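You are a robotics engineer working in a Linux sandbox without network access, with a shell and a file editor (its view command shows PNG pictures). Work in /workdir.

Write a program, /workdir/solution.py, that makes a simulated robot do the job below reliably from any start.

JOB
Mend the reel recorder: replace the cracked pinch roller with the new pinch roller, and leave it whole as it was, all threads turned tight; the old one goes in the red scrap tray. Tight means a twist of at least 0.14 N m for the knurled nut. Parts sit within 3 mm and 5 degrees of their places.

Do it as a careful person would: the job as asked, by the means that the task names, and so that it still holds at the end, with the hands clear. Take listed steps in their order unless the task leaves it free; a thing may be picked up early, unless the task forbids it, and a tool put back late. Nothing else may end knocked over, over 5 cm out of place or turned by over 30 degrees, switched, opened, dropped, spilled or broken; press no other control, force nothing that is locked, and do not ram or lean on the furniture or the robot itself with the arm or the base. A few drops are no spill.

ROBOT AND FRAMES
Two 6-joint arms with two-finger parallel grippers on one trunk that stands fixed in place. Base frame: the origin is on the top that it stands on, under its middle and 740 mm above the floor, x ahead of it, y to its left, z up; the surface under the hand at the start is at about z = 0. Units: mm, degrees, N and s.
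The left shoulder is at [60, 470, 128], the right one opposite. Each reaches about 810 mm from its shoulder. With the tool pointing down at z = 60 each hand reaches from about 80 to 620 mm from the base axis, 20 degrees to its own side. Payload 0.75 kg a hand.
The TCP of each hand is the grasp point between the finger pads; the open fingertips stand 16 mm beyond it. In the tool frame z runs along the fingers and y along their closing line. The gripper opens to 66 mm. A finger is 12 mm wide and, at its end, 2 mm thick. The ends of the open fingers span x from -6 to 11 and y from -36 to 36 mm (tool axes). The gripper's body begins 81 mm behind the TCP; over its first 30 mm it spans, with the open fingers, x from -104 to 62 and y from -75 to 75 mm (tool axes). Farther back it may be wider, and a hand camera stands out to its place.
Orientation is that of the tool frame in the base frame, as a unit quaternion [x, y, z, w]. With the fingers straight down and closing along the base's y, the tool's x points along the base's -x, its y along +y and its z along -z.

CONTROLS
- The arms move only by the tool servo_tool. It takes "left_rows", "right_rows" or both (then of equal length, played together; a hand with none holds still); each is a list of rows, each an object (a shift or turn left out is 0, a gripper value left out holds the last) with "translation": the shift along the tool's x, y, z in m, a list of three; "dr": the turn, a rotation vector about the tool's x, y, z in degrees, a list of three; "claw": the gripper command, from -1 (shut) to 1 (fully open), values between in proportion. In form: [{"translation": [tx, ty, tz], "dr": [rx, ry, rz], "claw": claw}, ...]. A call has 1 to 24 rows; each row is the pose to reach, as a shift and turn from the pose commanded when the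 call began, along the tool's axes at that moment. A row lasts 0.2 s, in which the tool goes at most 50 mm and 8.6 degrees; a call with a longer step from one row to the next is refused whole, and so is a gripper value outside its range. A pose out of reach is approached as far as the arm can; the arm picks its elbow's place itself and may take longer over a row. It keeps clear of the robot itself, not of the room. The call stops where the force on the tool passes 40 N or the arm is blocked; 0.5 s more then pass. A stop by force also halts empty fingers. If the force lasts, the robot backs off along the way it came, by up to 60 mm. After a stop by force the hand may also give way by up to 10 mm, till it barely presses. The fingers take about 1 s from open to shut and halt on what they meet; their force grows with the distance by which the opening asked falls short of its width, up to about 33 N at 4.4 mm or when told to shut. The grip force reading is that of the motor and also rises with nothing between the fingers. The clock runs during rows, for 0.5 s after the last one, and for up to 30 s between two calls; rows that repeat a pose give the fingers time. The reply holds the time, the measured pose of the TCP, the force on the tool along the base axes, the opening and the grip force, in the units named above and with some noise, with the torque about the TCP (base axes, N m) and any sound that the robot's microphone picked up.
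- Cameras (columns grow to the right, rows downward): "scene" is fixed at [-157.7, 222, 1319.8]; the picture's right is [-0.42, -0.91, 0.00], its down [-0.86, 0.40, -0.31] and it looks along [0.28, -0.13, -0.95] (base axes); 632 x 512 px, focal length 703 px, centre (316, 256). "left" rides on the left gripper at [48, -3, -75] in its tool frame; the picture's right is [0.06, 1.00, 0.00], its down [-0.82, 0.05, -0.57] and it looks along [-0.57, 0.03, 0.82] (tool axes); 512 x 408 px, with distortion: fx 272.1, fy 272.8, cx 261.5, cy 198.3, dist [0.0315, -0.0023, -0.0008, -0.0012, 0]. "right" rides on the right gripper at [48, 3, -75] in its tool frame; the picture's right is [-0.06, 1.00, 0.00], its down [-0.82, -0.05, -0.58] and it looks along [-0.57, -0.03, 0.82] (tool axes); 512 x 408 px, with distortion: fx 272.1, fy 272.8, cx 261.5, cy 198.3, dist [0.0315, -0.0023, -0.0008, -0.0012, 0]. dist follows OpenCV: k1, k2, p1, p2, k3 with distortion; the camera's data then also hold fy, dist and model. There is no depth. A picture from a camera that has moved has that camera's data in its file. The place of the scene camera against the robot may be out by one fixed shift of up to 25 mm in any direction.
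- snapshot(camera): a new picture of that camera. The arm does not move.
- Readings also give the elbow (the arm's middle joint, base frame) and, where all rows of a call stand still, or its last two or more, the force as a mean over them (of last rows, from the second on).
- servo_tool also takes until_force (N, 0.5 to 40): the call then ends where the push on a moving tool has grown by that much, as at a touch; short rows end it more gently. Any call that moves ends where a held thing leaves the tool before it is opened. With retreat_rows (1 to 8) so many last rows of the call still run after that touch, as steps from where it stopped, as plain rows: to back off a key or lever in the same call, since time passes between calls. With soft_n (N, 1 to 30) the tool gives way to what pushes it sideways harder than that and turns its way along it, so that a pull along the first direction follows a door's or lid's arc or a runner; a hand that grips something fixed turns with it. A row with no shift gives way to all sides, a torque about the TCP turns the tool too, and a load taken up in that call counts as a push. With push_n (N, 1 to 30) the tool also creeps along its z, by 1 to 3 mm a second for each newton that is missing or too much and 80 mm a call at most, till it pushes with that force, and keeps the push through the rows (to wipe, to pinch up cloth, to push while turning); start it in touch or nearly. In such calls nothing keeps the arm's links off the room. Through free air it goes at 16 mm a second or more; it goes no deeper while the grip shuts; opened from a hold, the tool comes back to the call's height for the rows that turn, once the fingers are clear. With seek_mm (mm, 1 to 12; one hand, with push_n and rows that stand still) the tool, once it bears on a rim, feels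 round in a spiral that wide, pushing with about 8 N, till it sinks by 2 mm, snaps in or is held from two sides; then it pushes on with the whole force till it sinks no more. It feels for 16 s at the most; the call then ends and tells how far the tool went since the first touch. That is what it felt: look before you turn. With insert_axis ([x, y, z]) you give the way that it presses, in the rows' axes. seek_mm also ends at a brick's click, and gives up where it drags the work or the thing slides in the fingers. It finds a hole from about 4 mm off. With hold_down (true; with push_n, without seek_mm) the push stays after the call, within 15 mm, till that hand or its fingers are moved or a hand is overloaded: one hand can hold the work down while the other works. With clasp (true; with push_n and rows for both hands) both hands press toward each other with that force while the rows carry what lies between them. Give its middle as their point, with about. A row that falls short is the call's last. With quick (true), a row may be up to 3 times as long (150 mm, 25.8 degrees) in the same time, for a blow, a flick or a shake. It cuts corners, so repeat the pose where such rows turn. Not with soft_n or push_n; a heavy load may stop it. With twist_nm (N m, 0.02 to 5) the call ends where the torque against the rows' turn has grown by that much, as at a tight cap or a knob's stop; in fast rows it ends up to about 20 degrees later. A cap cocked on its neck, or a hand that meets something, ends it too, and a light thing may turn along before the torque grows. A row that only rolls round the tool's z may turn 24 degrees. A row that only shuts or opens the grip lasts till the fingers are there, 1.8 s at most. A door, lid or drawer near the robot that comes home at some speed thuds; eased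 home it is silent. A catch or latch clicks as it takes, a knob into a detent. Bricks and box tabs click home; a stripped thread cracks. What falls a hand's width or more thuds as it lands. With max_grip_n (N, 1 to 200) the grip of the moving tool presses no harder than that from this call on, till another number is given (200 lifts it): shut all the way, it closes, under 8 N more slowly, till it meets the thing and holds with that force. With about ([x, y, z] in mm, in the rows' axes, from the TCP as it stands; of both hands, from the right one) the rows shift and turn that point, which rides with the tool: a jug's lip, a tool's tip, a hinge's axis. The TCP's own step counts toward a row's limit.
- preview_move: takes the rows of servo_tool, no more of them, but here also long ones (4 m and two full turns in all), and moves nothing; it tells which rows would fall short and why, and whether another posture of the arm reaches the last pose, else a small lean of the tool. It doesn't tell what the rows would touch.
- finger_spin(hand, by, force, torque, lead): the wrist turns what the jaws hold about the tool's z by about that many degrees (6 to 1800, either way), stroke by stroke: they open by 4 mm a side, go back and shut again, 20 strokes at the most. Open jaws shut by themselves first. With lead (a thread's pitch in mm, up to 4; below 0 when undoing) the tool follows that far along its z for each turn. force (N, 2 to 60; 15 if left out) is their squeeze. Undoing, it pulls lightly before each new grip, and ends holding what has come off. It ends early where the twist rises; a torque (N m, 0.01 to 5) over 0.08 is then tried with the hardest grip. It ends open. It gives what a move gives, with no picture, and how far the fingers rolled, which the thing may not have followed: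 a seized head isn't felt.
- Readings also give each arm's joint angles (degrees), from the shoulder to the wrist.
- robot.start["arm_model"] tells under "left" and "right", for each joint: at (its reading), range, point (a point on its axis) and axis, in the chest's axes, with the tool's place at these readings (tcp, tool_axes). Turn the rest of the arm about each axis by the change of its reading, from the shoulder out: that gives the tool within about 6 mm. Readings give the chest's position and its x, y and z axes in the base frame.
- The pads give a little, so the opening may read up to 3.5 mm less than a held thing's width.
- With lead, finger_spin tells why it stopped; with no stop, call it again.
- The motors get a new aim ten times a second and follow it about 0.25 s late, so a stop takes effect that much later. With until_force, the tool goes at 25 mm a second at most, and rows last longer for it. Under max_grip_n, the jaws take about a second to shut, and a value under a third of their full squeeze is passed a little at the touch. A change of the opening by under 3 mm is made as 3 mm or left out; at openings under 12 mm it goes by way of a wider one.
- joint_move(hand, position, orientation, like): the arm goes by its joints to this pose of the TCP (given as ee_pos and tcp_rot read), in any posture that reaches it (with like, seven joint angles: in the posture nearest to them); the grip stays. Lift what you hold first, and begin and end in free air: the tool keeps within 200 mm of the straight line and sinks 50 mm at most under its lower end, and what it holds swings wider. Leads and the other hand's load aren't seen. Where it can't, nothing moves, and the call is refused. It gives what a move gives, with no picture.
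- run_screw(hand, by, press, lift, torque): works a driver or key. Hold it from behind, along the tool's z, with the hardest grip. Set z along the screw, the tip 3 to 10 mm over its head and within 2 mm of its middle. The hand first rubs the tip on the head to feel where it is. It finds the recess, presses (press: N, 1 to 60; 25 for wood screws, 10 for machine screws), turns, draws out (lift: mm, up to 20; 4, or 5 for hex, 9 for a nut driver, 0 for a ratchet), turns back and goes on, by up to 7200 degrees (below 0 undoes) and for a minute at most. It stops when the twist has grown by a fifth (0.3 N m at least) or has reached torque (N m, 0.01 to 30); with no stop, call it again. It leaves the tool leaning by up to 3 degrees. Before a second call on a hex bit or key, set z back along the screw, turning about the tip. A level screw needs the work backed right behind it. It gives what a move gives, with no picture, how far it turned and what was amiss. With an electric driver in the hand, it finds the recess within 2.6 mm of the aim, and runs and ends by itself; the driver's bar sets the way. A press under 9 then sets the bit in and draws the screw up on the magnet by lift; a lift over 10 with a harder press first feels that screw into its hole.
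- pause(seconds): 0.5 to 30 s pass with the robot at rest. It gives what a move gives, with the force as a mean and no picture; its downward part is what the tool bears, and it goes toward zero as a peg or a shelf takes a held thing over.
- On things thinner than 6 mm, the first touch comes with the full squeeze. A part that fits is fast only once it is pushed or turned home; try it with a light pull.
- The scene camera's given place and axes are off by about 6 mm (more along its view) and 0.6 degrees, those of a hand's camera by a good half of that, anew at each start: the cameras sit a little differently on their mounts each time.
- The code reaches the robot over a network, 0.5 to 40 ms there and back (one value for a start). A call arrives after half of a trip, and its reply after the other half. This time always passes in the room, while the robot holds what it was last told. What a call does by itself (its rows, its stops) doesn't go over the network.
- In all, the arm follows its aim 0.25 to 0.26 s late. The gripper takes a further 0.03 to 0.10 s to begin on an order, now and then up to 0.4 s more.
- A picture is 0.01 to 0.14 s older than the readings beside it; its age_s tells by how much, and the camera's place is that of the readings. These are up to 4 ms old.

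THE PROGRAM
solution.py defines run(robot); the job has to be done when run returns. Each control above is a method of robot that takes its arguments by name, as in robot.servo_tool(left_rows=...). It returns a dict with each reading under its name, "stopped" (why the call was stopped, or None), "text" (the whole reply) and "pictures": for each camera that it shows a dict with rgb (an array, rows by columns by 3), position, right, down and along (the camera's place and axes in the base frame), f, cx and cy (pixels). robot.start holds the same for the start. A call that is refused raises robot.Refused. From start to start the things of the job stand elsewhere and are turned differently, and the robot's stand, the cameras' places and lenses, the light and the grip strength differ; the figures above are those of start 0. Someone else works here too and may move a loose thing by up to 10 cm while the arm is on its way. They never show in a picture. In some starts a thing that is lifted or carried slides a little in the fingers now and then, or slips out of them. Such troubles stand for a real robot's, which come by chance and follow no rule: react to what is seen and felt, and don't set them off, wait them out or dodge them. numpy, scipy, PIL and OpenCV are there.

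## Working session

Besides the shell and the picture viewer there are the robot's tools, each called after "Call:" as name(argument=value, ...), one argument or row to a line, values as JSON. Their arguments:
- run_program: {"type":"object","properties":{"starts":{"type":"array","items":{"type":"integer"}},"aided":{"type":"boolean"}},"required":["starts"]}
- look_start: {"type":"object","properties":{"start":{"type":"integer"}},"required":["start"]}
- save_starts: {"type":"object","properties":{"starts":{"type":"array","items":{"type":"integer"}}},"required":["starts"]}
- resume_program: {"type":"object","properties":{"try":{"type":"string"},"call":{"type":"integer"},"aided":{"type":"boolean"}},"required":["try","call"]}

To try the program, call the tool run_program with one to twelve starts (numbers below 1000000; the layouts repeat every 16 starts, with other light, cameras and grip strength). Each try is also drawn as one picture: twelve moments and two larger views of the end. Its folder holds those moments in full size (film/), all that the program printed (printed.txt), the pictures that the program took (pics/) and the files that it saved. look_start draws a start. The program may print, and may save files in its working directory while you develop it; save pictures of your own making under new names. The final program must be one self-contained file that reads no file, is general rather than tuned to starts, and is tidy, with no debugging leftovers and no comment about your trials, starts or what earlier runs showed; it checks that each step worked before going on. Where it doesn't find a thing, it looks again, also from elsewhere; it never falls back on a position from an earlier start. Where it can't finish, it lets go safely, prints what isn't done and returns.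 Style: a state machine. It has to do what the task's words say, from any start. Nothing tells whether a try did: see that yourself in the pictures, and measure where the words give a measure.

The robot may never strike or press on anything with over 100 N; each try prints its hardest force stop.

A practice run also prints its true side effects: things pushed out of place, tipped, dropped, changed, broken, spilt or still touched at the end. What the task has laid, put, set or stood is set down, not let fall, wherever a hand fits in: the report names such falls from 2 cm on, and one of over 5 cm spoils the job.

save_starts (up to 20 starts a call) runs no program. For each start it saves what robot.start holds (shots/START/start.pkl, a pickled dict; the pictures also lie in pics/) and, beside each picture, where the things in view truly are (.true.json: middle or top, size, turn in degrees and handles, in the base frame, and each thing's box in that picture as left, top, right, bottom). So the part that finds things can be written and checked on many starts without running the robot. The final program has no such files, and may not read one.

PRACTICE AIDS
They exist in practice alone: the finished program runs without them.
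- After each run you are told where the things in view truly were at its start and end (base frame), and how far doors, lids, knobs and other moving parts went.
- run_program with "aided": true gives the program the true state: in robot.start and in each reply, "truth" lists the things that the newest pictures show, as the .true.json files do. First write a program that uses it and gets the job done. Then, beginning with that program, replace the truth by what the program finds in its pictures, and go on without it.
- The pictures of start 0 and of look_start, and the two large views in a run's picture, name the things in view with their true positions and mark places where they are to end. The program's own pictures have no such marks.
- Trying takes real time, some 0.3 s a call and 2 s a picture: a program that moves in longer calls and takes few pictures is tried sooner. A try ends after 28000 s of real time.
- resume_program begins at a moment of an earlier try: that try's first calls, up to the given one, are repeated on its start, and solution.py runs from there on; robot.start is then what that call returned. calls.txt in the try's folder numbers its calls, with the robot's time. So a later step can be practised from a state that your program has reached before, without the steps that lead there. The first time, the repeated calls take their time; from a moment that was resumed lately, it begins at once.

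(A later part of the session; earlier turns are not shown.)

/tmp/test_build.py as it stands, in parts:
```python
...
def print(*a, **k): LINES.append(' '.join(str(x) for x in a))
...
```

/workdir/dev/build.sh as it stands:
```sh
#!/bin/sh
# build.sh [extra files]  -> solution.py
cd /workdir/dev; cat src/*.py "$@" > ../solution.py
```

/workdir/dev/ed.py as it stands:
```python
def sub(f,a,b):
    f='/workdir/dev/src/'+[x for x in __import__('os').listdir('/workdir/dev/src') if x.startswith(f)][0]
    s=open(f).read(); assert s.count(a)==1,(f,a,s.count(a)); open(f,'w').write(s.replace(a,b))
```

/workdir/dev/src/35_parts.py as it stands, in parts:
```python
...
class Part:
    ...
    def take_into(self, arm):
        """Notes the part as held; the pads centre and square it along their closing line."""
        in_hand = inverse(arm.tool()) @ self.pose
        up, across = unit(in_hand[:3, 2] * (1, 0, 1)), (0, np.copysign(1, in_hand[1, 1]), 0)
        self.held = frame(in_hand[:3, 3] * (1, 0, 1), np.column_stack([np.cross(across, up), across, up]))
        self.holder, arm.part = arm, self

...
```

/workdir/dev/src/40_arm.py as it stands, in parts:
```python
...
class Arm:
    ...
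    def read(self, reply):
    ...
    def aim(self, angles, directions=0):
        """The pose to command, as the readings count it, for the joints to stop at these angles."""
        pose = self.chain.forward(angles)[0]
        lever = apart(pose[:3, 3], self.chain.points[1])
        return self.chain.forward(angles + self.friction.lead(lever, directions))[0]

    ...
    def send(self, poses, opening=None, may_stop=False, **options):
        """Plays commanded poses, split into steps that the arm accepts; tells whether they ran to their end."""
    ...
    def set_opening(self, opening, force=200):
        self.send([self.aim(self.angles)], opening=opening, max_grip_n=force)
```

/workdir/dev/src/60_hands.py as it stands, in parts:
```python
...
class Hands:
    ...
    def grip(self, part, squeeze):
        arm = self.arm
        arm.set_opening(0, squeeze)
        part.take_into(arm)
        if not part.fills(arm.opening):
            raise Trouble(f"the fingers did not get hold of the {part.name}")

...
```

```bash
cd /workdir; cat dev/src/70_job.py dev/src/50_bench.py
```

```text
# ---------------------------------------------------------------- the job

class State(Enum):
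    SURVEY = "find the recorder, the new roller and the scrap tray"
    REMOVE_COVER = "take off the head cover"
    REMOVE_NUT = "unscrew the knurled nut"
    REMOVE_WASHER = "lift off the dust washer"
    SCRAP_ROLLER = "put the cracked roller in the scrap tray"
    FIT_ROLLER = "fit the new roller"
    FIT_WASHER = "put the dust washer back"
    START_NUT = "put the knurled nut back"
    TIGHTEN_NUT = "turn the knurled nut tight"
    FIT_COVER = "snap the head cover home"
    CHECK = "check that the cracked roller lies in the tray"
    DONE = "withdraw"


class Job:
    """The state machine. Each step works from the bench as it is found, so it can be repeated after a mishap."""

    PATIENCE = 5
    TIGHT, HOME = 0.18, 0.27  # N m over the twist of free running

    def __init__(self, robot):
        self.robot = robot
        self.bench = Bench()
        self.hands = Hands(robot, self.bench)
        self.state = State.SURVEY
        self.failures = Counter()
        self.steps = {
            State.SURVEY: self.survey,
            State.REMOVE_COVER: self.remove_cover,
            State.REMOVE_NUT: self.remove_nut,
            State.REMOVE_WASHER: self.remove_washer,
            State.SCRAP_ROLLER: self.scrap_roller,
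            State.FIT_ROLLER: self.fit_roller,
            State.FIT_WASHER: self.fit_washer,
            State.START_NUT: self.start_nut,
            State.TIGHTEN_NUT: self.tighten_nut,
            State.FIT_COVER: self.fit_cover,
            State.CHECK: self.check,
        }

    def run(self):
        while self.state is not State.DONE:
            try:
                self.state = self.steps[self.state]()
            except Exception as trouble:
                print(f"Trouble in the step '{self.state.value}': {trouble}.")
                self.failures[self.state] += 1
                self.attempt(self.recover)
                if self.failures[self.state] >= self.PATIENCE:
                    break
        self.withdraw()

    def attempt(self, action):
        try:
            action()
        except Exception as trouble:
            print(f"Further trouble: {trouble}.")

    # --- the steps

    def survey(self):
        bench, hands = self.bench, self.hands
        for arm in hands.arms:
            arm.resume_command()
        hands.locate_recorder()
        hands.use(hands.arms[1])
        hands.search(bench.new)
        hands.use(hands.arms[0])
        hands.search(bench.tray)
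        return State.REMOVE_COVER

    def remove_cover(self):
        self.hands.put_aside(self.bench.cover, 230, 100)
        return State.REMOVE_NUT

    def remove_nut(self):
        self.hands.put_aside(self.bench.nut, 190, 35)
        return State.REMOVE_WASHER

    def remove_washer(self):
        self.hands.put_aside(self.bench.washer, 250, 35)
        return State.SCRAP_ROLLER

    def scrap_roller(self):
        hands, tray, roller = self.hands, self.bench.tray, self.bench.cracked
        for _ in range(4):
            if not tray.known:
                hands.search(tray)
            hands.take(roller, tray.middle + [0, 0, 15])
            hands.travel(roller.hand_for(tray.middle + [0, 0, 50], 90))
            if hands.finds(tray, 12):
                hands.set_down(tray.middle)
                if tray.holds(roller):
                    return State.CHECK if self.bench.cover.mounted else State.FIT_ROLLER
        raise Trouble("the cracked roller is not in the tray")

    def fit_disc(self, part):
        self.hands.take(part, part.over_seat)
        self.hands.bring_home(part, part.seat[2], 90, slack=9)
        self.hands.leave_on_seat()
        if not part.seated:
            raise Trouble(f"the {part.name} is not down on its seat")

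    def fit_roller(self):
        self.fit_disc(self.bench.new)
        return State.FIT_WASHER

    def fit_washer(self):
        self.fit_disc(self.bench.washer)
        return State.START_NUT

    def start_nut(self):
        """Gives the nut its first half turn; the fingers keep hold until a light pull shows that it has caught."""
        hands, nut = self.hands, self.bench.nut
        for _ in range(4):
            hands.take(nut, nut.over_seat)
            arm = hands.arm
            hands.bring_home(nut, THREAD_START, arm.headings[-1])
            arm.press(2)
            arm.roll(np.ptp(arm.headings), PITCH / 2, twist_nm=0.12, may_stop=True)
            if not hands.pull([4, 4]):
                return State.TIGHTEN_NUT
        raise Trouble("the nut does not catch on its thread")

    def tighten_nut(self):
        hands, nut = self.hands, self.bench.nut
        if not nut.holder:
            hands.search(nut)
            if not (nut.known and nut.mounted and hands.reach_for(nut)):
                return State.START_NUT
        arm, running, bindings = hands.arm, [0.06], 0
        for _ in range(30):
            hands.regrip_nut(arm.headings[-1], 22)
            if arm.roll(np.ptp(arm.headings), PITCH / 2, twist_nm=0.12, may_stop=True):
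                running.append(arm.twist)
                continue
            hands.regrip_nut(arm.headings.mean(), nut.squeeze)
            if nut.place[2] > NUT_SEAT + 1.5:
                bindings += 1
                if bindings == 3:
                    self.state = State.START_NUT
                    raise Trouble("the nut binds before it is down")
            elif self.wrench(np.median(running)):
                hands.after_touching()
                hands.leave_on_seat()
                if nut.seated:
                    return State.FIT_COVER
                break
        raise Trouble("the nut does not come tight on its seat")

    def wrench(self, friction):
        """Eases the nut through the stiff end of its thread; tells whether the twist has shown it tight."""
        arm, stiff = self.hands.arm, []
        for _ in range(44):
            arm.roll(0.6 if stiff else 1.2, hold=2)
            twist = arm.twist - friction
            if twist >= self.TIGHT:
                stiff.append(twist)
            if len(stiff) == 14 or twist >= self.HOME:
                break
        if len(stiff) < 4 and twist < self.HOME:
            return False
        print(f"The knurled nut is turned tight, with {max(stiff):.2f} N m.")
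        return True

    def fit_cover(self):
        hands, cover = self.hands, self.bench.cover
        hands.take(cover, cover.over_seat)
        arm = hands.arm
        hands.bring_home(cover, cover.seat[2] + 1, cover.usual_heading(arm))

        def snapped():
            return arm.heard.rfind("snap") > arm.heard.rfind("pop")

        for force in range(4, 37, 4):
            if snapped() or not arm.press(force, hold=3, may_stop=True):
                break
        hands.after_touching()
        hands.leave_on_seat()
        if not (snapped() and cover.seated):
            raise Trouble("the head cover has not snapped home")
        return State.CHECK

    def check(self):
        tray, roller = self.bench.tray, self.bench.cracked
        self.hands.search(tray)
        self.hands.search(roller)
        return State.DONE if tray.holds(roller) else State.SCRAP_ROLLER

    # --- mishaps and the end

    def recover(self):
        """Frees the hand of a part that is lost or fast on the recorder, and draws it up."""
        hands, arm = self.hands, self.hands.arm
        part = arm.part
        if part and (part.mounted or not part.fills(arm.opening)):
            hands.let_go()
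            part.known = False
        hands.after_touching()
        arm.move(raised(arm.tool(), np.clip(165 - arm.tool()[2, 3], 40, 150)), 50, free=False)
        if not arm.knows_recorder and self.state is not State.SURVEY:
            hands.follow_recorder()

    def withdraw(self):
        hands = self.hands
        if hands.arm.part:
            self.attempt(lambda: hands.put_aside(hands.arm.part, 200, 40))
        self.attempt(hands.park)
        left = [state.value for state in list(State)[list(State).index(self.state):-1]]
        print("Not done: " + "; ".join(left) + "." if left else "The recorder is mended.")


def run(robot):
    Job(robot).run()

# ---------------------------------------------------------------- the bench

class Bench:
    """Everything on the table, as a map of heights."""

    def __init__(self):
        self.recorder = Recorder()
        self.cover = Cover()
        self.cover.postures = [FallenCover()]
        self.nut = Nut()
        self.washer = Disc("dust washer", 10.5, 3.2, 8.0, 3.0, 22, WASHER_SEAT)
        self.cracked = CrackedRoller("cracked pinch roller", 12.0, 6.0, 13.0, 2.5, 22, ROLLER_SEAT)
        self.new = NewRoller("new pinch roller", 12.0, 6.0, 13.0, 2.5, 22, ROLLER_SEAT)
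        self.discs = [self.nut, self.washer, self.cracked, self.new]
        self.parts = [self.cover] + self.discs + [posture for disc in self.discs for posture in disc.postures]
        self.board = np.eye(4)
        # The search for these two begins in the middle of the board's free ends.
        self.new.pose, self.new.mounted, self.new.known = frame((-215, -20, BOARD_TOP)), False, False
        self.tray = Tray((215, -20, 0))

    def update_recorder(self):
        self.recorder.covered = self.cover.mounted
        tops = [part.place[2] + part.height for part in self.discs if part.mounted]
        self.recorder.stack_top = max(tops, default=ROLLER_SEAT)

    def shift_surroundings(self, shift):
        self.board = shift @ self.board
        for thing in [self.tray] + [part for part in self.parts if not part.mounted]:
            thing.pose = shift @ thing.pose

    def blocks(self, without=None):
        blocks = [(self.board, BOARD_BLOCK)] + [(np.eye(4), block) for block in RECORDER_BLOCKS]
        blocks += [(self.tray.pose, block) for block in TRAY_BLOCKS if self.tray.known]
        return blocks + [(part.pose, part.block) for part in self.parts
                         if part is not without and not part.holder and (part.known or part.mounted)]

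    def heights(self, points, margin=0.0, without=None):
        """The top of what stands at, or within `margin` of, each point."""
        points, tops = np.asarray(points, float)[..., :2], 0.0
        for pose, (x, y, half_x, half_y, rounding, top) in self.blocks(without):
            local = (points - pose[:2, 3]) @ pose[:2, :2] - (x, y)
            outside = np.linalg.norm(np.maximum(np.abs(local) - (half_x, half_y), 0), axis=-1)
            tops = np.maximum(tops, (outside <= rounding + margin) * (pose[2, 3] + top))
        return tops

    def surface(self, place, part):
        return float(self.heights(place, 0, part))

    def taken(self, place, part):
        """Whether another part is known to be at this very place."""
        return any(other.name != part.name and other.known and not other.holder and apart(place, other.place) < 8
                   and abs(place[2] - other.place[2]) < 5 and isinstance(other, Disc) == isinstance(part, Disc)
                   for other in self.parts)

    def crowded(self, view, part):
        """Whether another disc has come to lie beside a loose part since it was last seen; notes its new place."""
        others = [disc for disc in self.discs
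                  if disc.name != part.name and not disc.mounted and apart(disc.place, part.place) < 170]
        found = [(fit, disc) for disc in others for fit in disc.fits_around(view, self, part.place[:2], 60)
                 if fit.sure and apart(fit.pose[:3, 3], disc.place) > 8 and not self.taken(fit.pose[:3, 3], disc)]
        if found:
            fit, disc = max(found, key=lambda pair: pair[0].merit)
            disc.settle_at(fit.pose)
        return bool(found)

    def gap(self, pose, underside, margin, without=None):
        """The least height of a hand's underside over what is beneath it."""
        points = carry(pose, underside)
        return np.min(points[:, 2] - self.heights(points, margin, without))

    def way_in(self, arm, part):
        """Heading, lean and opening with which the fingers best get round a part."""
        if part is self.cover:
            return part.usual_heading(arm) + yaw_of(part.pose), 0, FULL_OPENING
        if part.mounted:
            return arm.headings[0] if part is self.nut else part.usual_heading(arm), 0, part.width + 16
        pole = inverse(arm.recorder_pose())[:2, 3]
        ways = []
        for (heading, width, price), lean, play in product(part.ways_round(arm), (0, -8, 8, -16, 16), (16, 7)):
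            pose, underside = part.grasp(heading, lean), hand_points(width + play)
            room = max([-9] + [margin for margin in (0, 2, 4, 7, 10) if self.gap(pose, underside, margin, part) > 0])
            if room >= 0 and np.linalg.norm(carry(pose, underside)[:, :2] - pole, axis=1).min() > 35:
                ways.append((room - price - (16 - play) / 3 - abs(lean) / 1.5, heading, lean, width + play))
        if not ways:
            raise Trouble(f"the fingers cannot get at the {part.name}")
        return max(ways)[1:]

    def free_spot(self, part, arms, wish):
        """The place nearest to `wish` where a part can lie flat, with room round it for open fingers."""
        footprint = part.room[:, :2]
        underside = hand_points(min(part.width + 21, FULL_OPENING))
        spots = sorted(product(range(-280, 281, 10), range(-80, 121, 10)), key=lambda spot: apart(spot, wish))
        near = [spot for spot in spots if apart(spot, wish) < 160]
        for choice, margin in ((near, 12), (near, 6), (near, 3), (spots, 3)):
            for spot in choice:
                place = np.array([*spot, self.surface(spot, part)])
                pose = tips_at(place + [0, 0, part.grip_level], part.usual_heading(arms[0]))
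                if (place[2] in (BOARD_TOP, DECK_TOP) and not any(arm.shortfall(place, 50) for arm in arms)
                        and np.all(self.heights(footprint * 1.15 + spot, 0, part) == place[2])
                        and np.all(self.heights(footprint + spot, margin, part) == place[2])
                        and self.gap(pose, underside, margin, part) > 0):
                    return place
        raise Trouble(f"there is no free place for the {part.name}")

    def has_room(self, arm, pose, opening, dip=0):
        """Whether an arm can bring its hand, however much it leans, to a pose without touching anything."""
        wrist = carry(pose, np.concatenate([cylinder(0, 0, 60, -z, -z - 60) for z in (110, 200)]))
        pole = inverse(arm.recorder_pose())[:2, 3]
        return (self.gap(pose, hand_points(opening), 2, self.cover) > -dip
                and np.all(wrist[:, 2] > self.heights(wrist, 10) + 10)
                and np.all((wrist[:, 1] < LEAFLET_FOOT + 0.4 * wrist[:, 2]) & (np.abs(wrist[:, 0]) < 470))
                and np.linalg.norm(wrist[:, :2] - pole, axis=1).min() > 70
                and arm.can_take(pose))

    def way_to_right(self, arm, fallen):
        """A grasp of the fallen cover and the pose in which to set it down: level, or tipped outward toward upright."""
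        spots = sorted(product(range(-270, 271, 20), range(-80, 121, 20)), key=lambda spot: apart(spot, fallen.place))
        grasps = [way for way in fallen.grasps() if self.has_room(arm, way[0], FULL_OPENING)][:8]
        for must_right, (grasp, face) in product((True, False), grasps):
            hand, top = inverse(face) @ grasp, (inverse(face) @ fallen.pose)[:, 2]
            tipping = fallen.TIPPING if must_right and top[2] < 0.5 else 0
            level = upright((0, 0, 0), (90 if tipping else fallen.usual_heading(arm)) + 180 - yaw_of(hand))
            tipped = frame(axes=turn([0, tipping * arm.sign, 0])) @ level
            if tipping and tipped[2] @ top < top[2]:
                continue
            body = carry(tipped, fallen.body)
            for spot in spots:
                room = carry(frame((*spot, 0)) @ level, fallen.room * (1.05, 2.2 if tipping else 1.3, 0))
                goal = frame((*(spot - body.mean(0)[:2]), BOARD_TOP - 1 - body[:, 2].min())) @ tipped @ hand
                if (np.all(self.heights(room, 6, self.cover) == BOARD_TOP) and arm.can_take(raised(goal, 60))
                        and self.has_room(arm, goal, fallen.width + 10, 6)):
                    return grasp, face, goal
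        return None
```

```bash
cd /workdir; ls runs/053_start82/pics | sed -n 20,70p | tr '\n' ' '; cat dev/mont.py; cat dev/stack.py | head -50; ls runs/053_start82
```

```text
022_right.png 025_right.json 025_right.png 027_right.json 027_right.png 030_right.json 030_right.png 032_right.json 032_right.png 036_right.json 036_right.png 039_right.json 039_right.png 043_right.json 043_right.png 051_right.json 051_right.png 056_right.json 056_right.png 063_right.json 063_right.png 068_right.json 068_right.png 070_right.json 070_right.png 074_right.json 074_right.png 082_right.json 082_right.png 092_right.json 092_right.png 104_right.json 104_right.png 115_right.json 115_right.png 125_right.json 125_right.png 134_right.json 134_right.png 142_right.json 142_right.png 153_right.json 153_right.png 165_right.json 165_right.png 176_right.json 176_right.png 186_right.json 186_right.png 193_right.json 193_right.png import sys, cv2, numpy as np
def mont(ims, out, cols=2, scale=1.0):
    ims=[cv2.imread(i) if isinstance(i,str) else i for i in ims]
    ims=[cv2.resize(i,None,fx=scale,fy=scale,interpolation=cv2.INTER_CUBIC if scale>1 else cv2.INTER_AREA) if scale!=1 else i for i in ims]
    h=max(i.shape[0] for i in ims); w=max(i.shape[1] for i in ims)
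    rows=(len(ims)+cols-1)//cols
    M=np.zeros((h*rows,w*cols,3),np.uint8)
    for k,i in enumerate(ims):
        M[(k//cols)*h:(k//cols)*h+i.shape[0],(k%cols)*w:(k%cols)*w+i.shape[1]]=i
    cv2.imwrite(out,M)
if __name__=='__main__':
    mont(sys.argv[3:],'/workdir/v/a.png',int(sys.argv[1]),float(sys.argv[2]))
import sys, glob, cv2, numpy as np
from mont import mont
ims=[]
for d in sorted(glob.glob('/workdir/runs/%s_start*'%sys.argv[1])):
    P=sorted(glob.glob(d+'/pics/*.png'), key=lambda p:int(p.split('/')[-1].split('_')[0]))
    im=cv2.imread(P[-int(sys.argv[2])])[110:310,160:360]
    im=cv2.resize(im,None,fx=1.6,fy=1.6,interpolation=cv2.INTER_CUBIC)
    cv2.putText(im,d.split('start')[-1],(4,18),0,.7,(0,255,255),2); ims.append(im)
mont(ims,'/workdir/v/a.png',4,1)
calls.txt
film
film.png
pics
printed.txt
solution.py
```

```bash
cd /workdir; python3 - <<'E'
import glob
L=[l.split() for l in open('runs/053_start82/calls.txt')]
sn=[int(l[0]) for l in L if l and l[-1]=='snapshot']
P=sorted(glob.glob('runs/053_start82/pics/*.png'), key=lambda p:int(p.split('/')[-1].split('_')[0]))
print(len(sn),len(P),P[:5])
P2=P[len(P)-len(sn):]
for c,p in zip(sn,P2):
    if 150<c<230: print(c,p)
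E
sed -n 150,200p runs/053_start82/calls.txt | tr '\n' ';'
```

```text
142 145 ['runs/053_start82/pics/000_scene.png', 'runs/053_start82/pics/000_left.png', 'runs/053_start82/pics/000_right.png', 'runs/053_start82/pics/003_scene.png', 'runs/053_start82/pics/007_left.png']
157 runs/053_start82/pics/186_right.png
163 runs/053_start82/pics/193_right.png
166 runs/053_start82/pics/196_right.png
172 runs/053_start82/pics/203_right.png
176 runs/053_start82/pics/207_right.png
179 runs/053_start82/pics/210_right.png
184 runs/053_start82/pics/216_right.png
193 runs/053_start82/pics/225_right.png
196 runs/053_start82/pics/228_right.png
198 runs/053_start82/pics/230_right.png
201 runs/053_start82/pics/234_right.png
206 runs/053_start82/pics/239_right.png
209 runs/053_start82/pics/242_right.png
215 runs/053_start82/pics/249_right.png
219 runs/053_start82/pics/253_right.png
222 runs/053_start82/pics/256_right.png
225 runs/053_start82/pics/259_right.png
150 207.6 s servo_tool;151 210.4 s servo_tool;152 211.7 s servo_tool;153 213.1 s servo_tool;154 214.0 s servo_tool;155 215.2 s servo_tool;156 218.0 s servo_tool;157 218.0 s snapshot;158 219.3 s servo_tool;159 220.3 s servo_tool;160 223.0 s servo_tool;161 224.3 s servo_tool;162 225.5 s servo_tool;163 225.5 s snapshot;164 230.9 s servo_tool;165 232.3 s servo_tool;166 232.3 s snapshot;167 233.6 s servo_tool;168 234.8 s servo_tool;169 235.7 s servo_tool;170 236.9 s servo_tool;171 238.1 s servo_tool;172 238.1 s snapshot;173 239.0 s servo_tool;174 240.4 s servo_tool;175 243.1 s servo_tool;176 243.2 s snapshot;177 244.6 s servo_tool;178 245.7 s servo_tool;179 245.7 s snapshot;180 247.3 s servo_tool;181 248.5 s servo_tool;182 249.6 s servo_tool;183 250.8 s servo_tool;184 250.8 s snapshot;185 251.6 s servo_tool;186 252.4 s servo_tool;187 253.2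 s joint_move;188 254.1 s servo_tool;189 254.9 s servo_tool;190 256.8 s servo_tool;191 258.0 s servo_tool;192 258.7 s servo_tool;193 258.7 s snapshot;194 259.6 s servo_tool;195 260.7 s servo_tool;196 260.8 s snapshot;197 262.1 s servo_tool;198 262.2 s snapshot;199 263.8 s servo_tool;200 264.9 s servo_tool;
```

```bash
cd /workdir; P=runs/053_start82/pics; python3 dev/mont.py 3 1 $P/203_right.png $P/207_right.png $P/210_right.png $P/216_right.png $P/225_right.png $P/228_right.png
```

```text
(no output)
```

View /workdir/v/a.png

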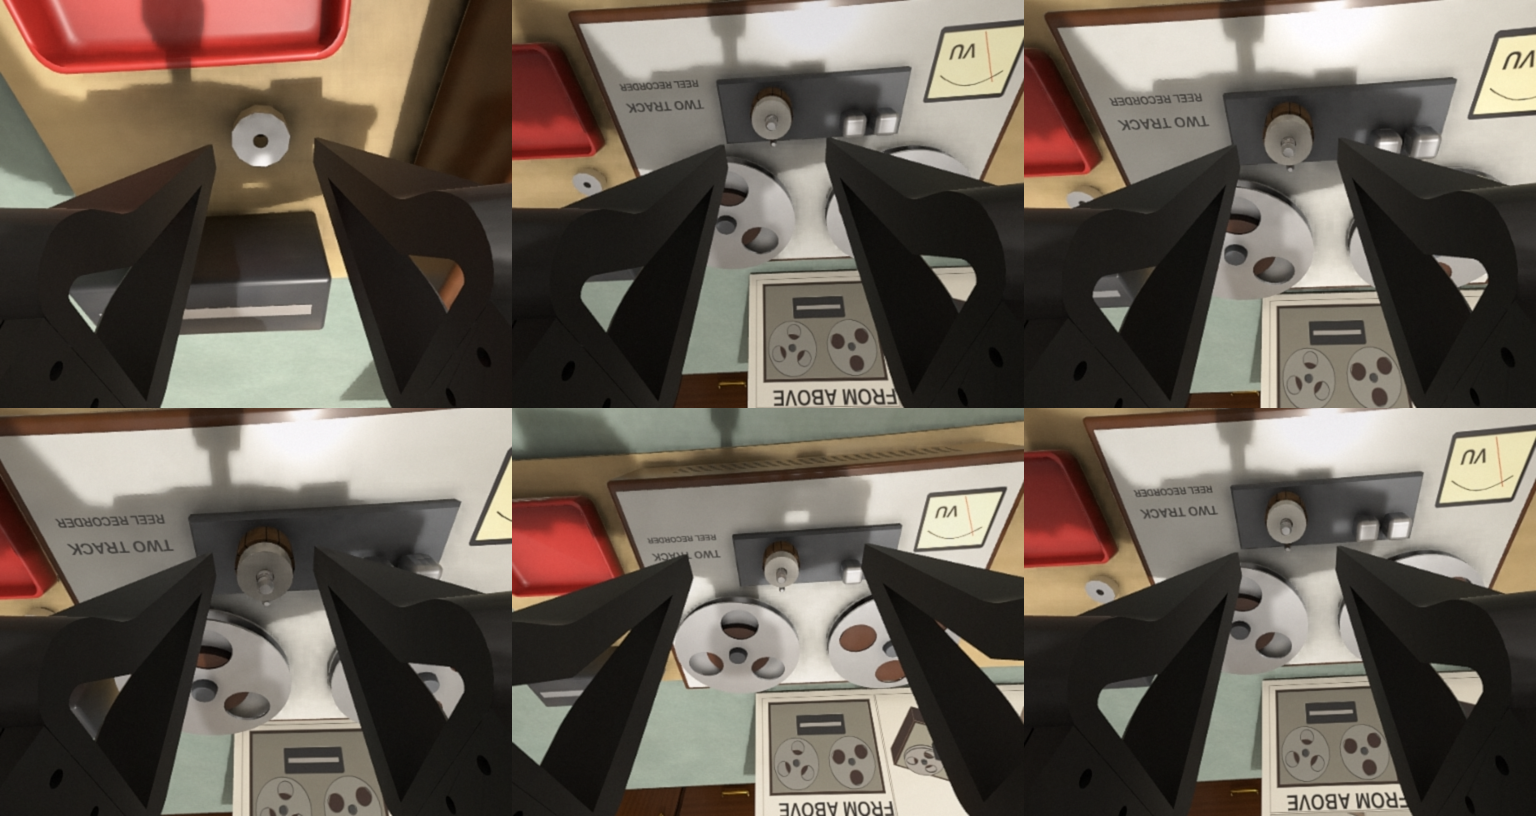

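```bash
cd /workdir; cat > solution.py <<'E'
def run(robot):
    print(robot.start["text"])
    for _ in range(2):
        print(robot.pause(seconds=0.5)["text"])
    robot.snapshot(camera="right")
E
```

```text
(no output)
```

Call:
resume_program(
  try="053_start82",
  call=185,
)

```text
start 82: the program ran to its end; ended at 254 s after 3 calls; force stops 0; side effects: tr washer is still touched; picture: runs/058_start82/film.png
truly, at the start (base frame, mm): reel recorder middle [210.0, -28.0, 58.0], turned -91.0 degrees; new pinch roller middle [157.0, 163.0, 19.0], turned -91.0 degrees; head cover middle [167.0, -27.0, 90.0], turned -91.0 degrees; red scrap tray top [164.0, -247.0, 16.0], turned -91.0 degrees; recorder leaflet middle [495.0, 108.0, 133.0], turned -91.0 degrees; red scrap tray middle [164.0, -247.0, 22.0], turned -91.0 degrees; recorder project board middle [228.0, -28.0, 6.0], turned -91.0 degrees
truly, at the end (base frame, mm): reel recorder middle [210.0, -28.0, 58.0], turned -91.0 degrees; new pinch roller middle [157.0, 163.0, 19.0], turned -91.0 degrees; dust washer middle [164.0, -51.0, 100.0], turned -72.0 degrees; knurled nut middle [236.0, -228.0, 18.0], turned 156.0 degrees; head cover middle [305.0, -259.0, 36.0], turned -91.0 degrees; cracked pinch roller middle [163.0, -50.0, 81.0], turned -131.0 degrees; red scrap tray top [164.0, -247.0, 16.0], turned -91.0 degrees; recorder project board middle [228.0, -28.0, 6.0], turned -91.0 degrees; red scrap tray middle [164.0, -247.0, 22.0], turned -91.0 degrees; orange t-shirt middle [420.0, 544.0, 39.0], its own corners (two of the hem, then the upper outer ends) [[415.0, 463.0, 6.0], [397.0, 539.0, 5.0], [518.0, 560.0, 5.0], [347.0, 483.0, 7.0]], the middle of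 its top edge [473.0, 636.0, 6.0], 17% lying open; wash tub middle [430.0, 535.0, 43.0], turned -90.0 degrees; recorder leaflet middle [495.0, 108.0, 133.0], turned -91.0 degrees
time_s: 251.6
left_ee_pos: [282.6, 372.0, 272.1]
left_tcp_rot: [0.258, 0.965, 0.024, 0.038]
left_wrist_force: [-0.1, 0.5, 0.4]
left_wrist_torque: [0.02, 0.03, -0.01]
left_opening: 65.9
left_grip_force: 0.1
left_joint angles: [26.7, -23.8, 0.0, 105.4, -3.6, 94.8, -3.6]
left_elbow: [-0.0, 500.0, 426.1]
right_ee_pos: [168.6, -56.4, 104.5]
right_tcp_rot: [0.036, 0.999, -0.02, 0.007]
right_wrist_force: [1.4, 6.5, 2.8]
right_wrist_torque: [-0.23, 0.08, -0.01]
right_opening: 20.8
right_grip_force: 1.9
right_joint angles: [75.9, 17.8, 0.0, 89.9, -1.3, 74.2, 80.3]
right_elbow: [95.9, -326.0, 395.0]
right joints allow a turn about the tool's z of: [90.0, -250.0]
chest position: [0.1, -0.0, 127.9]
chest axes: [[1.0, 0.0, 0.0], [0.0, 1.0, 0.0], [0.0, 0.0, 1.0]]
time_s: 252.6
left_ee_pos: [282.6, 372.0, 272.1]
left_tcp_rot: [0.258, 0.965, 0.024, 0.038]
left_wrist_force: [-0.5, 0.3, 0.0]
left_mean force: [0.17, -0.19, -0.13]
left_wrist_torque: [-0.02, 0.02, 0.0]
left_opening: 65.9
left_grip_force: 0.1
left_joint angles: [26.7, -23.8, 0.0, 105.4, -3.6, 94.8, -3.6]
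left_elbow: [-0.0, 500.0, 426.1]
right_ee_pos: [168.8, -56.5, 104.4]
right_tcp_rot: [0.036, 0.999, -0.018, 0.008]
right_wrist_force: [0.6, 2.6, -1.3]
right_mean force: [1.98, 7.52, 2.64]
right_wrist_torque: [0.26, 0.05, 0.02]
right_opening: 18.9
right_grip_force: 19.5
right_joint angles: [75.9, 17.7, 0.0, 90.1, -1.4, 73.9, 80.3]
right_elbow: [96.1, -327.0, 395.9]
chest position: [0.1, -0.0, 127.9]
chest axes: [[1.0, 0.0, 0.0], [0.0, 1.0, 0.0], [0.0, 0.0, 1.0]]
time_s: 253.7
left_ee_pos: [282.6, 372.0, 272.1]
left_tcp_rot: [0.258, 0.965, 0.024, 0.038]
left_wrist_force: [-1.5, 0.9, -0.9]
left_mean force: [-0.14, -0.35, 0.35]
left_wrist_torque: [0.0, 0.02, 0.01]
left_opening: 65.9
left_grip_force: 0.0
left_joint angles: [26.7, -23.8, 0.0, 105.4, -3.6, 94.8, -3.6]
left_elbow: [-0.0, 500.0, 426.1]
right_ee_pos: [168.8, -56.6, 104.4]
right_tcp_rot: [0.035, 0.999, -0.018, 0.008]
right_wrist_force: [1.2, 1.6, -0.5]
right_mean force: [0.91, 2.14, 0.01]
right_wrist_torque: [0.23, 0.03, -0.01]
right_opening: 18.9
right_grip_force: 19.6
right_joint angles: [75.9, 17.7, 0.0, 90.1, -1.4, 74.0, 80.3]
right_elbow: [96.1, -327.0, 395.9]
chest position: [0.1, -0.0, 127.9]
chest axes: [[1.0, 0.0, 0.0], [0.0, 1.0, 0.0], [0.0, 0.0, 1.0]]
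```

```bash
cd /workdir; cat > solution.py <<'E'
def run(robot):
    for text in (robot.start["text"], robot.pause(seconds=0.5)["text"]):
        print("\n".join(l for l in text.splitlines() if not l.startswith(("left", "chest"))))
    robot.snapshot(camera="right")
E
```

```text
(no output)
```

Call:
resume_program(
  try="053_start82",
  call=186,
)

```text
start 82: the program ran to its end; ended at 254 s after 2 calls; force stops 1, the hardest at 40 N; side effects: tr washer is still touched; picture: runs/059_start82/film.png
truly, at the start (base frame, mm): reel recorder middle [210.0, -28.0, 58.0], turned -91.0 degrees; new pinch roller middle [157.0, 163.0, 19.0], turned -91.0 degrees; head cover middle [167.0, -27.0, 90.0], turned -91.0 degrees; red scrap tray top [164.0, -247.0, 16.0], turned -91.0 degrees; recorder leaflet middle [495.0, 108.0, 133.0], turned -91.0 degrees; red scrap tray middle [164.0, -247.0, 22.0], turned -91.0 degrees; recorder project board middle [228.0, -28.0, 6.0], turned -91.0 degrees
truly, at the end (base frame, mm): reel recorder middle [210.0, -27.0, 58.0], turned -91.0 degrees; new pinch roller middle [157.0, 163.0, 19.0], turned -91.0 degrees; dust washer middle [163.0, -50.0, 101.0], turned -72.0 degrees; knurled nut middle [236.0, -228.0, 18.0], turned 156.0 degrees; head cover middle [305.0, -259.0, 36.0], turned -91.0 degrees; cracked pinch roller middle [163.0, -50.0, 81.0], turned -130.0 degrees; red scrap tray top [164.0, -247.0, 16.0], turned -91.0 degrees; recorder project board middle [228.0, -28.0, 6.0], turned -91.0 degrees; red scrap tray middle [164.0, -247.0, 22.0], turned -91.0 degrees; orange t-shirt middle [420.0, 544.0, 39.0], its own corners (two of the hem, then the upper outer ends) [[415.0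, 463.0, 6.0], [397.0, 539.0, 5.0], [518.0, 560.0, 5.0], [347.0, 483.0, 7.0]], the middle of its top edge [473.0, 636.0, 6.0], 17% lying open; wash tub middle [430.0, 535.0, 43.0], turned -90.0 degrees; recorder leaflet middle [495.0, 108.0, 133.0], turned -91.0 degrees
time_s: 252.4
right_ee_pos: [168.8, -55.9, 104.5]
right_tcp_rot: [0.036, 0.999, -0.016, 0.008]
right_wrist_force: [0.7, 3.2, 0.7]
right_wrist_torque: [0.15, 0.02, 0.0]
right_opening: 18.9
right_grip_force: 19.1
right_joint angles: [75.9, 17.7, 0.0, 90.1, -1.3, 73.8, 80.3]
right_elbow: [95.9, -327.0, 396.0]
right joints allow a turn about the tool's z of: [90.0, -250.0]
stops so far: 1, the hardest at 40 N
stopped in row 2 (right hand): the force on the tool passed its limit at 40 N (the readings are from after the stop); the commanded pose is now the measured one
time_s: 253.5
right_ee_pos: [168.8, -56.0, 104.4]
right_tcp_rot: [0.037, 0.999, -0.016, 0.009]
right_wrist_force: [0.5, 2.2, -1.3]
right_mean force: [0.78, 2.03, -0.08]
right_wrist_torque: [0.25, 0.05, 0.02]
right_opening: 18.9
right_grip_force: 19.4
right_joint angles: [75.9, 17.7, 0.0, 90.1, -1.4, 73.8, 80.5]
right_elbow: [95.9, -327.0, 396.0]
stops so far: 1, the hardest at 40 N
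```

```bash
cd /workdir/dev; grep -n "squeeze\|def fills" -A1 src/35_parts.py | head -50; cat ed.py
```

```text
16:    def __init__(self, name, width, height, grip_level, squeeze, seat=(0, 0, 0), entry_level=0):
17-        self.name, self.width, self.height = name, width, height
18:        self.grip_level, self.squeeze, self.seat = grip_level, squeeze, np.array(seat)
19-        self.entry_level, self.clear_level = entry_level, max(entry_level, POST_TOP) + 14
--
65:    def fills(self, opening):
66-        return self.width - 6 < opening < self.width + 1.5
--
150:    def __init__(self, name, radius, inner, height, grip_level, squeeze, seat, boss=0.0):
151:        super().__init__(name, 2 * radius, height, grip_level, squeeze, (*POST, seat), POST_TOP)
152-        self.radii = (radius, inner)
--
204:        super().__init__(disc.name, disc.height, 2 * radius, 0.6 * radius, disc.squeeze)
205-        self.boss = boss
--
226:    def fills(self, opening):
227-        return self.width - 6 < opening < self.height + 1.5
def sub(f,a,b):
    f='/workdir/dev/src/'+[x for x in __import__('os').listdir('/workdir/dev/src') if x.startswith(f)][0]
    s=open(f).read(); assert s.count(a)==1,(f,a,s.count(a)); open(f,'w').write(s.replace(a,b))
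```

```bash
cd /workdir/dev; python3 stack.py 053 12
```

```text
(no output)
```

View /workdir/v/a.png

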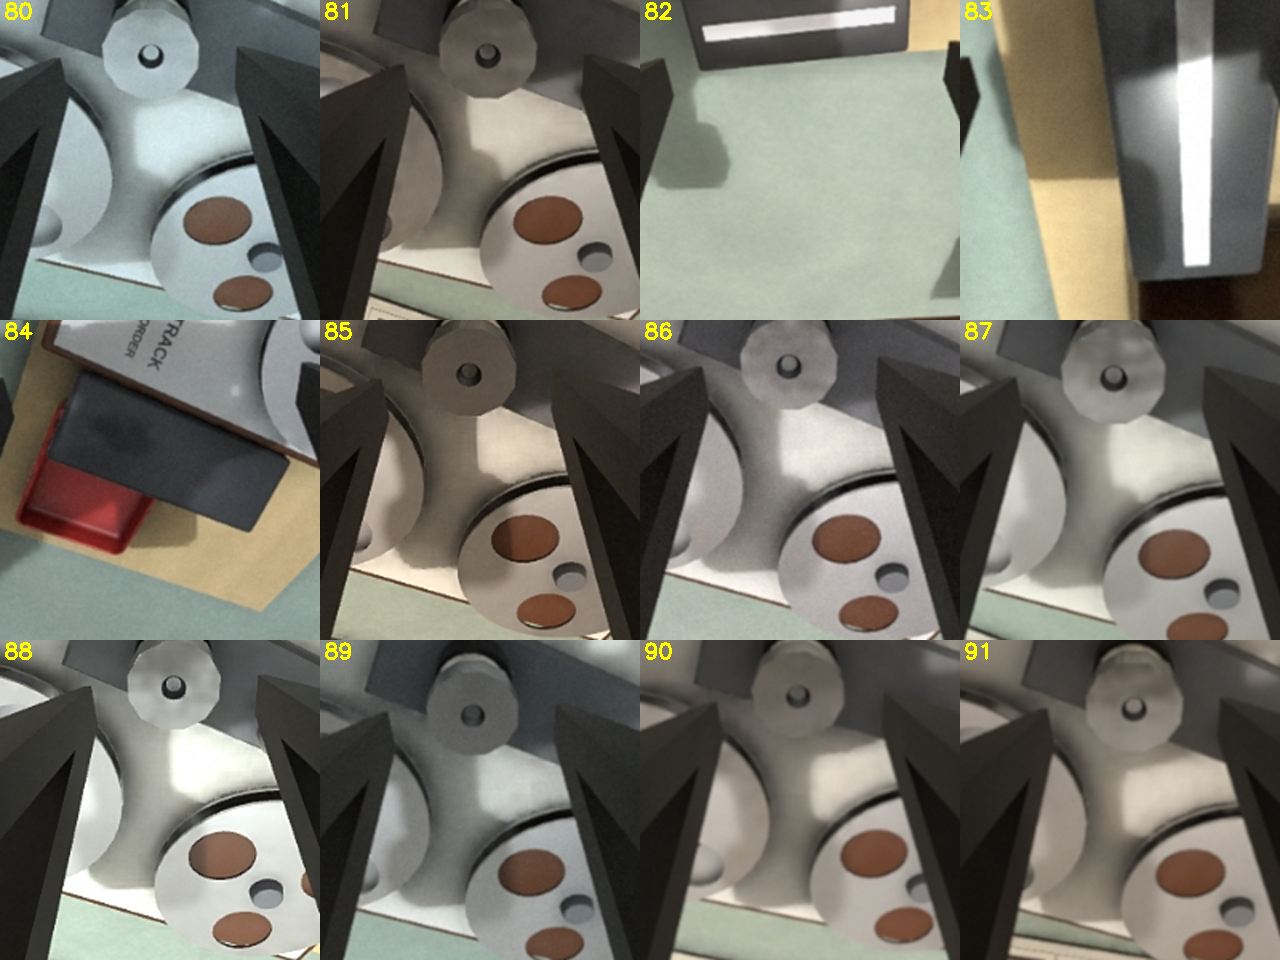

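```bash
cd /workdir/dev; grep -n "super().__init__" src/35_parts.py; python3 - <<'E'
from ed import sub
sub('40','''        self.send([self.aim(self.angles)], opening=opening, max_grip_n=force)
''','''        self.send([self.aim(self.angles)], opening=opening, max_grip_n=force)

    def shut(self, force):
        """Shuts the fingers and waits until their squeeze has built up, as they may begin late."""
        self.set_opening(0, force)
        if self.reply[self.side + "_grip_force"] < 10:
            self.read(self.robot.pause(seconds=0.5))
''')
sub('60','''        arm.set_opening(0, squeeze)
        part.take_into(arm)''','''        arm.shut(squeeze)
        part.take_into(arm)''')
E
./build.sh; cd ..; awk 'length>120' solution.py | wc -l; python3 -m py_compile solution.py && python3 -m pyflakes solution.py; wc -l solution.py; grep -n "open(\|pickle\|np.load\|imread\|truth\|start [0-9]\|run [0-9]" solution.py; cp solution.py dev/final_060.py; rm -rf dev/src_060; cp -r dev/src dev/src_060
```

```text
151:        super().__init__(name, 2 * radius, height, grip_level, squeeze, (*POST, seat), POST_TOP)
204:        super().__init__(disc.name, disc.height, 2 * radius, 0.6 * radius, disc.squeeze)
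281:        super().__init__(*sizes, boss)
325:        super().__init__("head cover", 45.0, 47.0, 12.0, 200, COVER_SEAT, 72.7)
379:        super().__init__()
0
2104 solution.py
python3.13: No module named pyflakes
```

```bash
cd /workdir; cat dev/src/30_vision.py
```

```text
# ---------------------------------------------------------------- pictures

class View:
    """One picture, its lens, and the pose of its camera."""

    def __init__(self, picture):
        self.rgb = cv2.GaussianBlur(np.asarray(picture["rgb"], np.float32), (0, 0), 0.7)
        self.grey = self.rgb.mean(2)
        self.focal = np.array([picture["f"], picture.get("fy", picture["f"])])
        self.centre = np.array([picture["cx"], picture["cy"]])
        self.lens = np.asarray(picture.get("dist", np.zeros(5)), float)
        axes = np.array([picture["right"], picture["down"], picture["along"]]).T
        self.reported = frame(picture["position"], Rotation.from_matrix(axes).as_matrix())
        self.pose = self.reported
        self.fingers = self.blind = np.zeros(self.grey.shape, bool)

    def pixels(self, points, pose=None):
        """Where points fall in the picture; those behind the camera fall far outside it."""
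        local = carry(inverse(self.pose if pose is None else pose), points)
        depth = np.maximum(local[..., 2], 1.0)
        x, y = local[..., 0] / depth, local[..., 1] / depth
        r2 = np.minimum(x * x + y * y, 3.0)
        k1, k2, p1, p2, k3 = self.lens
        radial = 1 + r2 * (k1 + r2 * (k2 + r2 * k3))
        bent = np.stack([x * radial + 2 * p1 * x * y + p2 * (r2 + 2 * x * x),
                         y * radial + 2 * p2 * x * y + p1 * (r2 + 2 * y * y)], -1)
        return bent * self.focal + self.centre

    def shadow(self, bodies, margin=3, pose=None):
        """Mask of the pixels that convex bodies cover."""
        mask = np.zeros(self.grey.shape, np.uint8)
        for body in bodies:
            corners = np.clip(self.pixels(body, pose), -5000, 5000).astype(np.int32)
            cv2.fillConvexPoly(mask, cv2.convexHull(corners), 1)
        return cv2.dilate(mask, np.ones((2 * margin + 1,) * 2, np.uint8)) > 0

    def shows(self, pixels, mask=None):
        height, width = self.grey.shape
        inside = np.all((pixels > 3) & (pixels < [width - 4, height - 4]), -1)
        spots = np.where(inside[..., None], pixels, 0).astype(int)
        return inside & ~(self.blind if mask is None else mask)[spots[..., 1], spots[..., 0]]

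    def trace(self, outline, pose=None):
        """Pixels of an outline's samples, and unit normals there toward the brighter side."""
        points, along, brighter = outline[:, 0], outline[:, 1], outline[:, 2]
        pixels = self.pixels(points, pose)
        normals = unit(self.pixels(points + 0.1 * along, pose) - pixels) @ [[0, 1], [-1, 0]]
        side = np.sign(np.sum(normals * (self.pixels(points + 0.1 * brighter, pose) - pixels), 1))
        return pixels, normals * side[:, None]

    def colours(self, pixels):
        where = [pixels[..., 1], pixels[..., 0]]
        return np.stack([map_coordinates(self.rgb[..., k], where, order=1, mode="nearest") for k in range(3)], -1)

    def nearest_edges(self, pixels, normals, reach, signed):
        """Offsets along the normals to the clearest edges within reach, and which of them are real."""
        offsets = np.arange(-reach - 1, reach + 1.01, 0.5)
        line = pixels[:, None] + offsets[:, None] * normals[:, None]
        sideways = (normals @ [[0, 1], [-1, 0]])[:, None]
        profile = sum(self.colours(line + k * sideways) for k in (-1.2, 0, 1.2)) / 3
        slope = profile[:, 2:] - profile[:, :-2]
        slope = np.where(np.reshape(signed, (-1, 1)), slope.mean(-1), np.sqrt(np.mean(slope ** 2, -1)))
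        offsets, level = offsets[1:-1], profile[:, 1:-1].mean(-1) + 15
        before, here, after = slope[:, :-2], slope[:, 1:-1], slope[:, 2:]
        peaks = (here >= before) & (here > after) & (here > 0.035 * level[:, 1:-1])
        merit = peaks * np.sqrt(np.abs(here)) * np.exp(-0.5 * (offsets[1:-1] / reach) ** 2)
        rows, best = np.arange(len(pixels)), merit.argmax(1)
        a, b, c = before[rows, best], here[rows, best], after[rows, best]
        return offsets[best + 1] + 0.25 * (a - c) / np.minimum(a - 2 * b + c, -1e-6), peaks[rows, best]

    def from_above(self, centre, half, z, scale):
        """The plane at height z redrawn as a map, rows along y, with a mask of what the picture shows of it."""
        xs = centre[0] + np.arange(-half[0], half[0], 1 / scale)
        ys = centre[1] + np.arange(-half[1], half[1], 1 / scale)
        grid = np.stack(np.broadcast_arrays(xs[None], ys[:, None], z), -1)
        pixels = self.pixels(grid).astype(np.float32)
        return cv2.remap(self.rgb, pixels[..., 0], pixels[..., 1], cv2.INTER_LINEAR), self.shows(pixels), grid


class Fit:
    """Parameters adjusted, against a Gaussian prior, until a traced outline lies on the picture's edges."""

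    def __init__(self, view, trace, visible, prior, spread, reaches, signed=True, start=None):
        weight = np.linalg.inv(spread if np.ndim(spread) == 2 else np.diag(np.square(spread)))
        self.x = np.array(prior if start is None else start, float)
        for reach in reaches:
            pixels, normals = trace(self.x)
            seen = visible(self.x, pixels)
            offsets, real = view.nearest_edges(pixels, normals, reach, signed)
            real &= seen
            slopes = np.einsum("nk,nkp->np", normals, jacobian(lambda x: trace(x)[0], self.x))
            step = np.zeros(len(self.x))
            for scale in np.geomspace(max(reach / 2, 0.6), max(reach / 6, 0.35), 6):
                trust = real / (1 + ((offsets - slopes @ step) / scale) ** 2) ** 1.5 / max(0.6, scale) ** 2
                information = weight + slopes.T @ (slopes * trust[:, None])
                step = np.linalg.solve(information, slopes.T @ (trust * offsets) + weight @ (prior - self.x))
            self.x = self.x + step
        self.covariance = np.linalg.inv(information)
        self.count = int(np.sum(real & (np.abs(offsets - slopes @ step) < 0.7)))
        self.share = self.count / max(seen.sum(), 1)
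        self.merit = self.share * min(self.count, 80)


def search_outline(view, outline, centre, half, z, yaws, scale=0.5):
    """Best places (score, x, y, yaw) of a roughly flat outline near the plane at height z."""
    extent = np.abs(outline[:, 0, :2]).max() * 1.3
    colours, shown, grid = view.from_above(centre, np.add(half, extent), z, scale)
    level = np.log(cv2.GaussianBlur(colours.mean(2), (0, 0), 0.7) + 15)
    slope = np.stack(np.gradient(level)[::-1], -1)
    shown = cv2.erode(shown.astype(np.uint8), np.ones((3, 3), np.uint8))
    slope *= (shown / (np.linalg.norm(slope, axis=-1) + 0.04))[..., None]
    slope = cv2.GaussianBlur(slope.astype(np.float32), (0, 0), 1.2)
    eye, middle = view.pose[:3, 3], int(extent * scale)
    found = []
    for yaw in yaws:
        turned = carry_outline(upright((*centre, 0), yaw), outline)
        flat = eye + (turned[:, 0] - eye) * (z - eye[2]) / (turned[:, 0, 2:] - eye[2])
        spots = np.clip(np.rint((flat[:, :2] - centre) * scale).astype(int) + middle, 0, 2 * middle)
        stencil = np.zeros((2 * middle + 1, 2 * middle + 1, 2), np.float32)
        np.add.at(stencil, (spots[:, 1], spots[:, 0]), turned[:, 2, :2])
        score = cv2.matchTemplate(slope, stencil, cv2.TM_CCORR)
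        row, column = np.unravel_index(score.argmax(), score.shape)
        found.append((score.max() / len(outline), *grid[row + middle, column + middle, :2], yaw))
    return sorted(found, reverse=True)


def edge_field(colours):
    """For each pixel a complex number, of size near 1 on any clear edge, at twice the angle of the edge's normal."""
    down, right = np.gradient(np.log(colours + 25), axis=(0, 1))
    doubled = np.mean((right + 1j * down) ** 2, -1)
    return doubled / (np.abs(doubled) + 0.012 ** 2)


def signs_of_dark_things(view, blur):
    """Blurred maps of the slope of brightness, of edge_field, of what is not hidden, and of how black it is."""
    shown = cv2.erode((~view.blind).astype(np.uint8), np.ones((3, 3), np.uint8))
    bright = view.rgb.max(2)
    pallor = (bright + 1.5 * np.ptp(view.rgb, axis=2)) / np.median(bright[shown > 0])
    down, right = np.gradient(np.log(bright + 15))
    maps = [np.sqrt(blur) * (right + 1j * down) / (np.hypot(right, down) + 0.04), np.sqrt(blur) * edge_field(view.rgb),
            shown, np.clip((0.75 - pallor) / 0.3, -1, 1)]
    maps = (np.stack(maps, -1) * shown[..., None]).astype(np.complex64)
    return cv2.GaussianBlur(maps.view(np.float32), (0, 0), blur).view(np.complex64)


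def sampled(maps, pixels):
    """The values of maps at pixels given as complex numbers; zero outside the picture."""
    row, column = (np.clip(np.rint(along) + 1, 0, size + 1).astype(int)
                   for along, size in zip((pixels.imag, pixels.real), maps.shape))
    return np.pad(maps, ((1, 1), (1, 1), (0, 0)))[row, column]


def search_rings(view, radii, centre, half, z, count, scale=1.5):
    """Best middles (x, y) of concentric circular edges, of any contrast, in the plane at height z."""
    colours, shown, grid = view.from_above(centre, (half, half), z, scale)
    doubled = edge_field(cv2.GaussianBlur(colours, (0, 0), 0.8)) * shown
    span = np.arange(-int(max(radii) * scale) - 3, int(max(radii) * scale) + 4)
    offsets = span[None] + 1j * span[:, None]
    rings = [np.exp(-0.5 * ((np.abs(offsets) - radius * scale) / 0.7) ** 2) for radius in radii]
    stencil = sum(ring / ring.sum() for ring in rings) * np.exp(2j * np.angle(offsets)) / len(rings)
    score = cv2.filter2D(doubled.real, -1, stencil.real) + cv2.filter2D(doubled.imag, -1, stencil.imag)
    peaks = (score == cv2.dilate(score, np.ones((9, 9)))) & (score > 0.25)
    return grid[peaks][np.argsort(-score[peaks])[:count], :2]


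class Recorder:
    """What the recorder looks like in its present state."""

    def __init__(self):
        self.covered = True
        self.stack_top = 107.0

    def outline(self):
        own = carry_outline(frame(COVER_SEAT), COVER_STRIPE) if self.covered else PLATE_EDGES
        return np.concatenate([own, DECK_EDGES, REEL_EDGES])

    def unhidden(self, view, pose, pixels):
        edges = self.outline()
        heights = edges[:, 0, 2]
        if self.covered:
            tall = [COVER_BODY + COVER_SEAT]
        else:
            tall = PLATE_BODIES + [cylinder(*POST, 13, 72, self.stack_top), cylinder(*POST, 4, 70, POST_TOP)]
        shown = (view.shows(pixels)
                 & (view.shows(pixels, view.shadow(tall, 2, pose)) | (heights > POST_TOP))
                 & (view.shows(pixels, view.shadow(REEL_BODIES, 1, pose)) | (heights >= REEL_TOP)))
        if not self.covered:
            # The dark head plate stands out by its foot on the near sides and by its top on the far ones.
            plate = slice(len(PLATE_EDGES))
            near = np.sum(edges[plate, 2] * (pose[:3, 3] - edges[plate, 0]), 1) > 0
            shown[plate] &= near == (heights[plate] == DECK_TOP)
        return shown

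    def fit_camera(self, view, spread, reaches, start=None):
        """Fits the step from view.pose to the camera's true pose."""
        edges = self.outline()
        return Fit(view, lambda x: view.trace(edges, nudged(view.pose, x)),
                   lambda x, pixels: self.unhidden(view, nudged(view.pose, x), pixels),
                   np.zeros(6), spread, reaches, signed=edges[:, 0, 2] != REEL_TOP, start=start)

    def search(self, view, centre, half, yaws, tries=3):
        """Poses, in the frame of view.pose, where the recorder may stand; the likeliest first."""
        found = search_outline(view, self.outline(), np.asarray(centre, float), half, DECK_TOP, yaws)
        return [upright((x, y, 0), yaw) for _, x, y, yaw in found[:tries]]

    def find_from_afar(self, view, lean=0.5):
        """The recorder's rough pose in the base frame, or None; the camera's axes are good to `lean` degrees."""
        best = None
        for place in self.search(view, (330, 0), (280, 380), range(0, 360, 3)):
            view.pose = inverse(place) @ view.reported
            fit = self.fit_camera(view, [20, 20, 20, lean, lean, 2], (10, 7, 5, 4, 3, 2) if lean > 1 else (5, 4, 3, 2))
            if fit.share > 0.35 and (best is None or fit.count > best[0]):
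                best = fit.count, view.reported @ inverse(nudged(view.pose, fit.x))
        return None if best is None else upright((*best[1][:2, 3], 0), yaw_of(best[1]))
```

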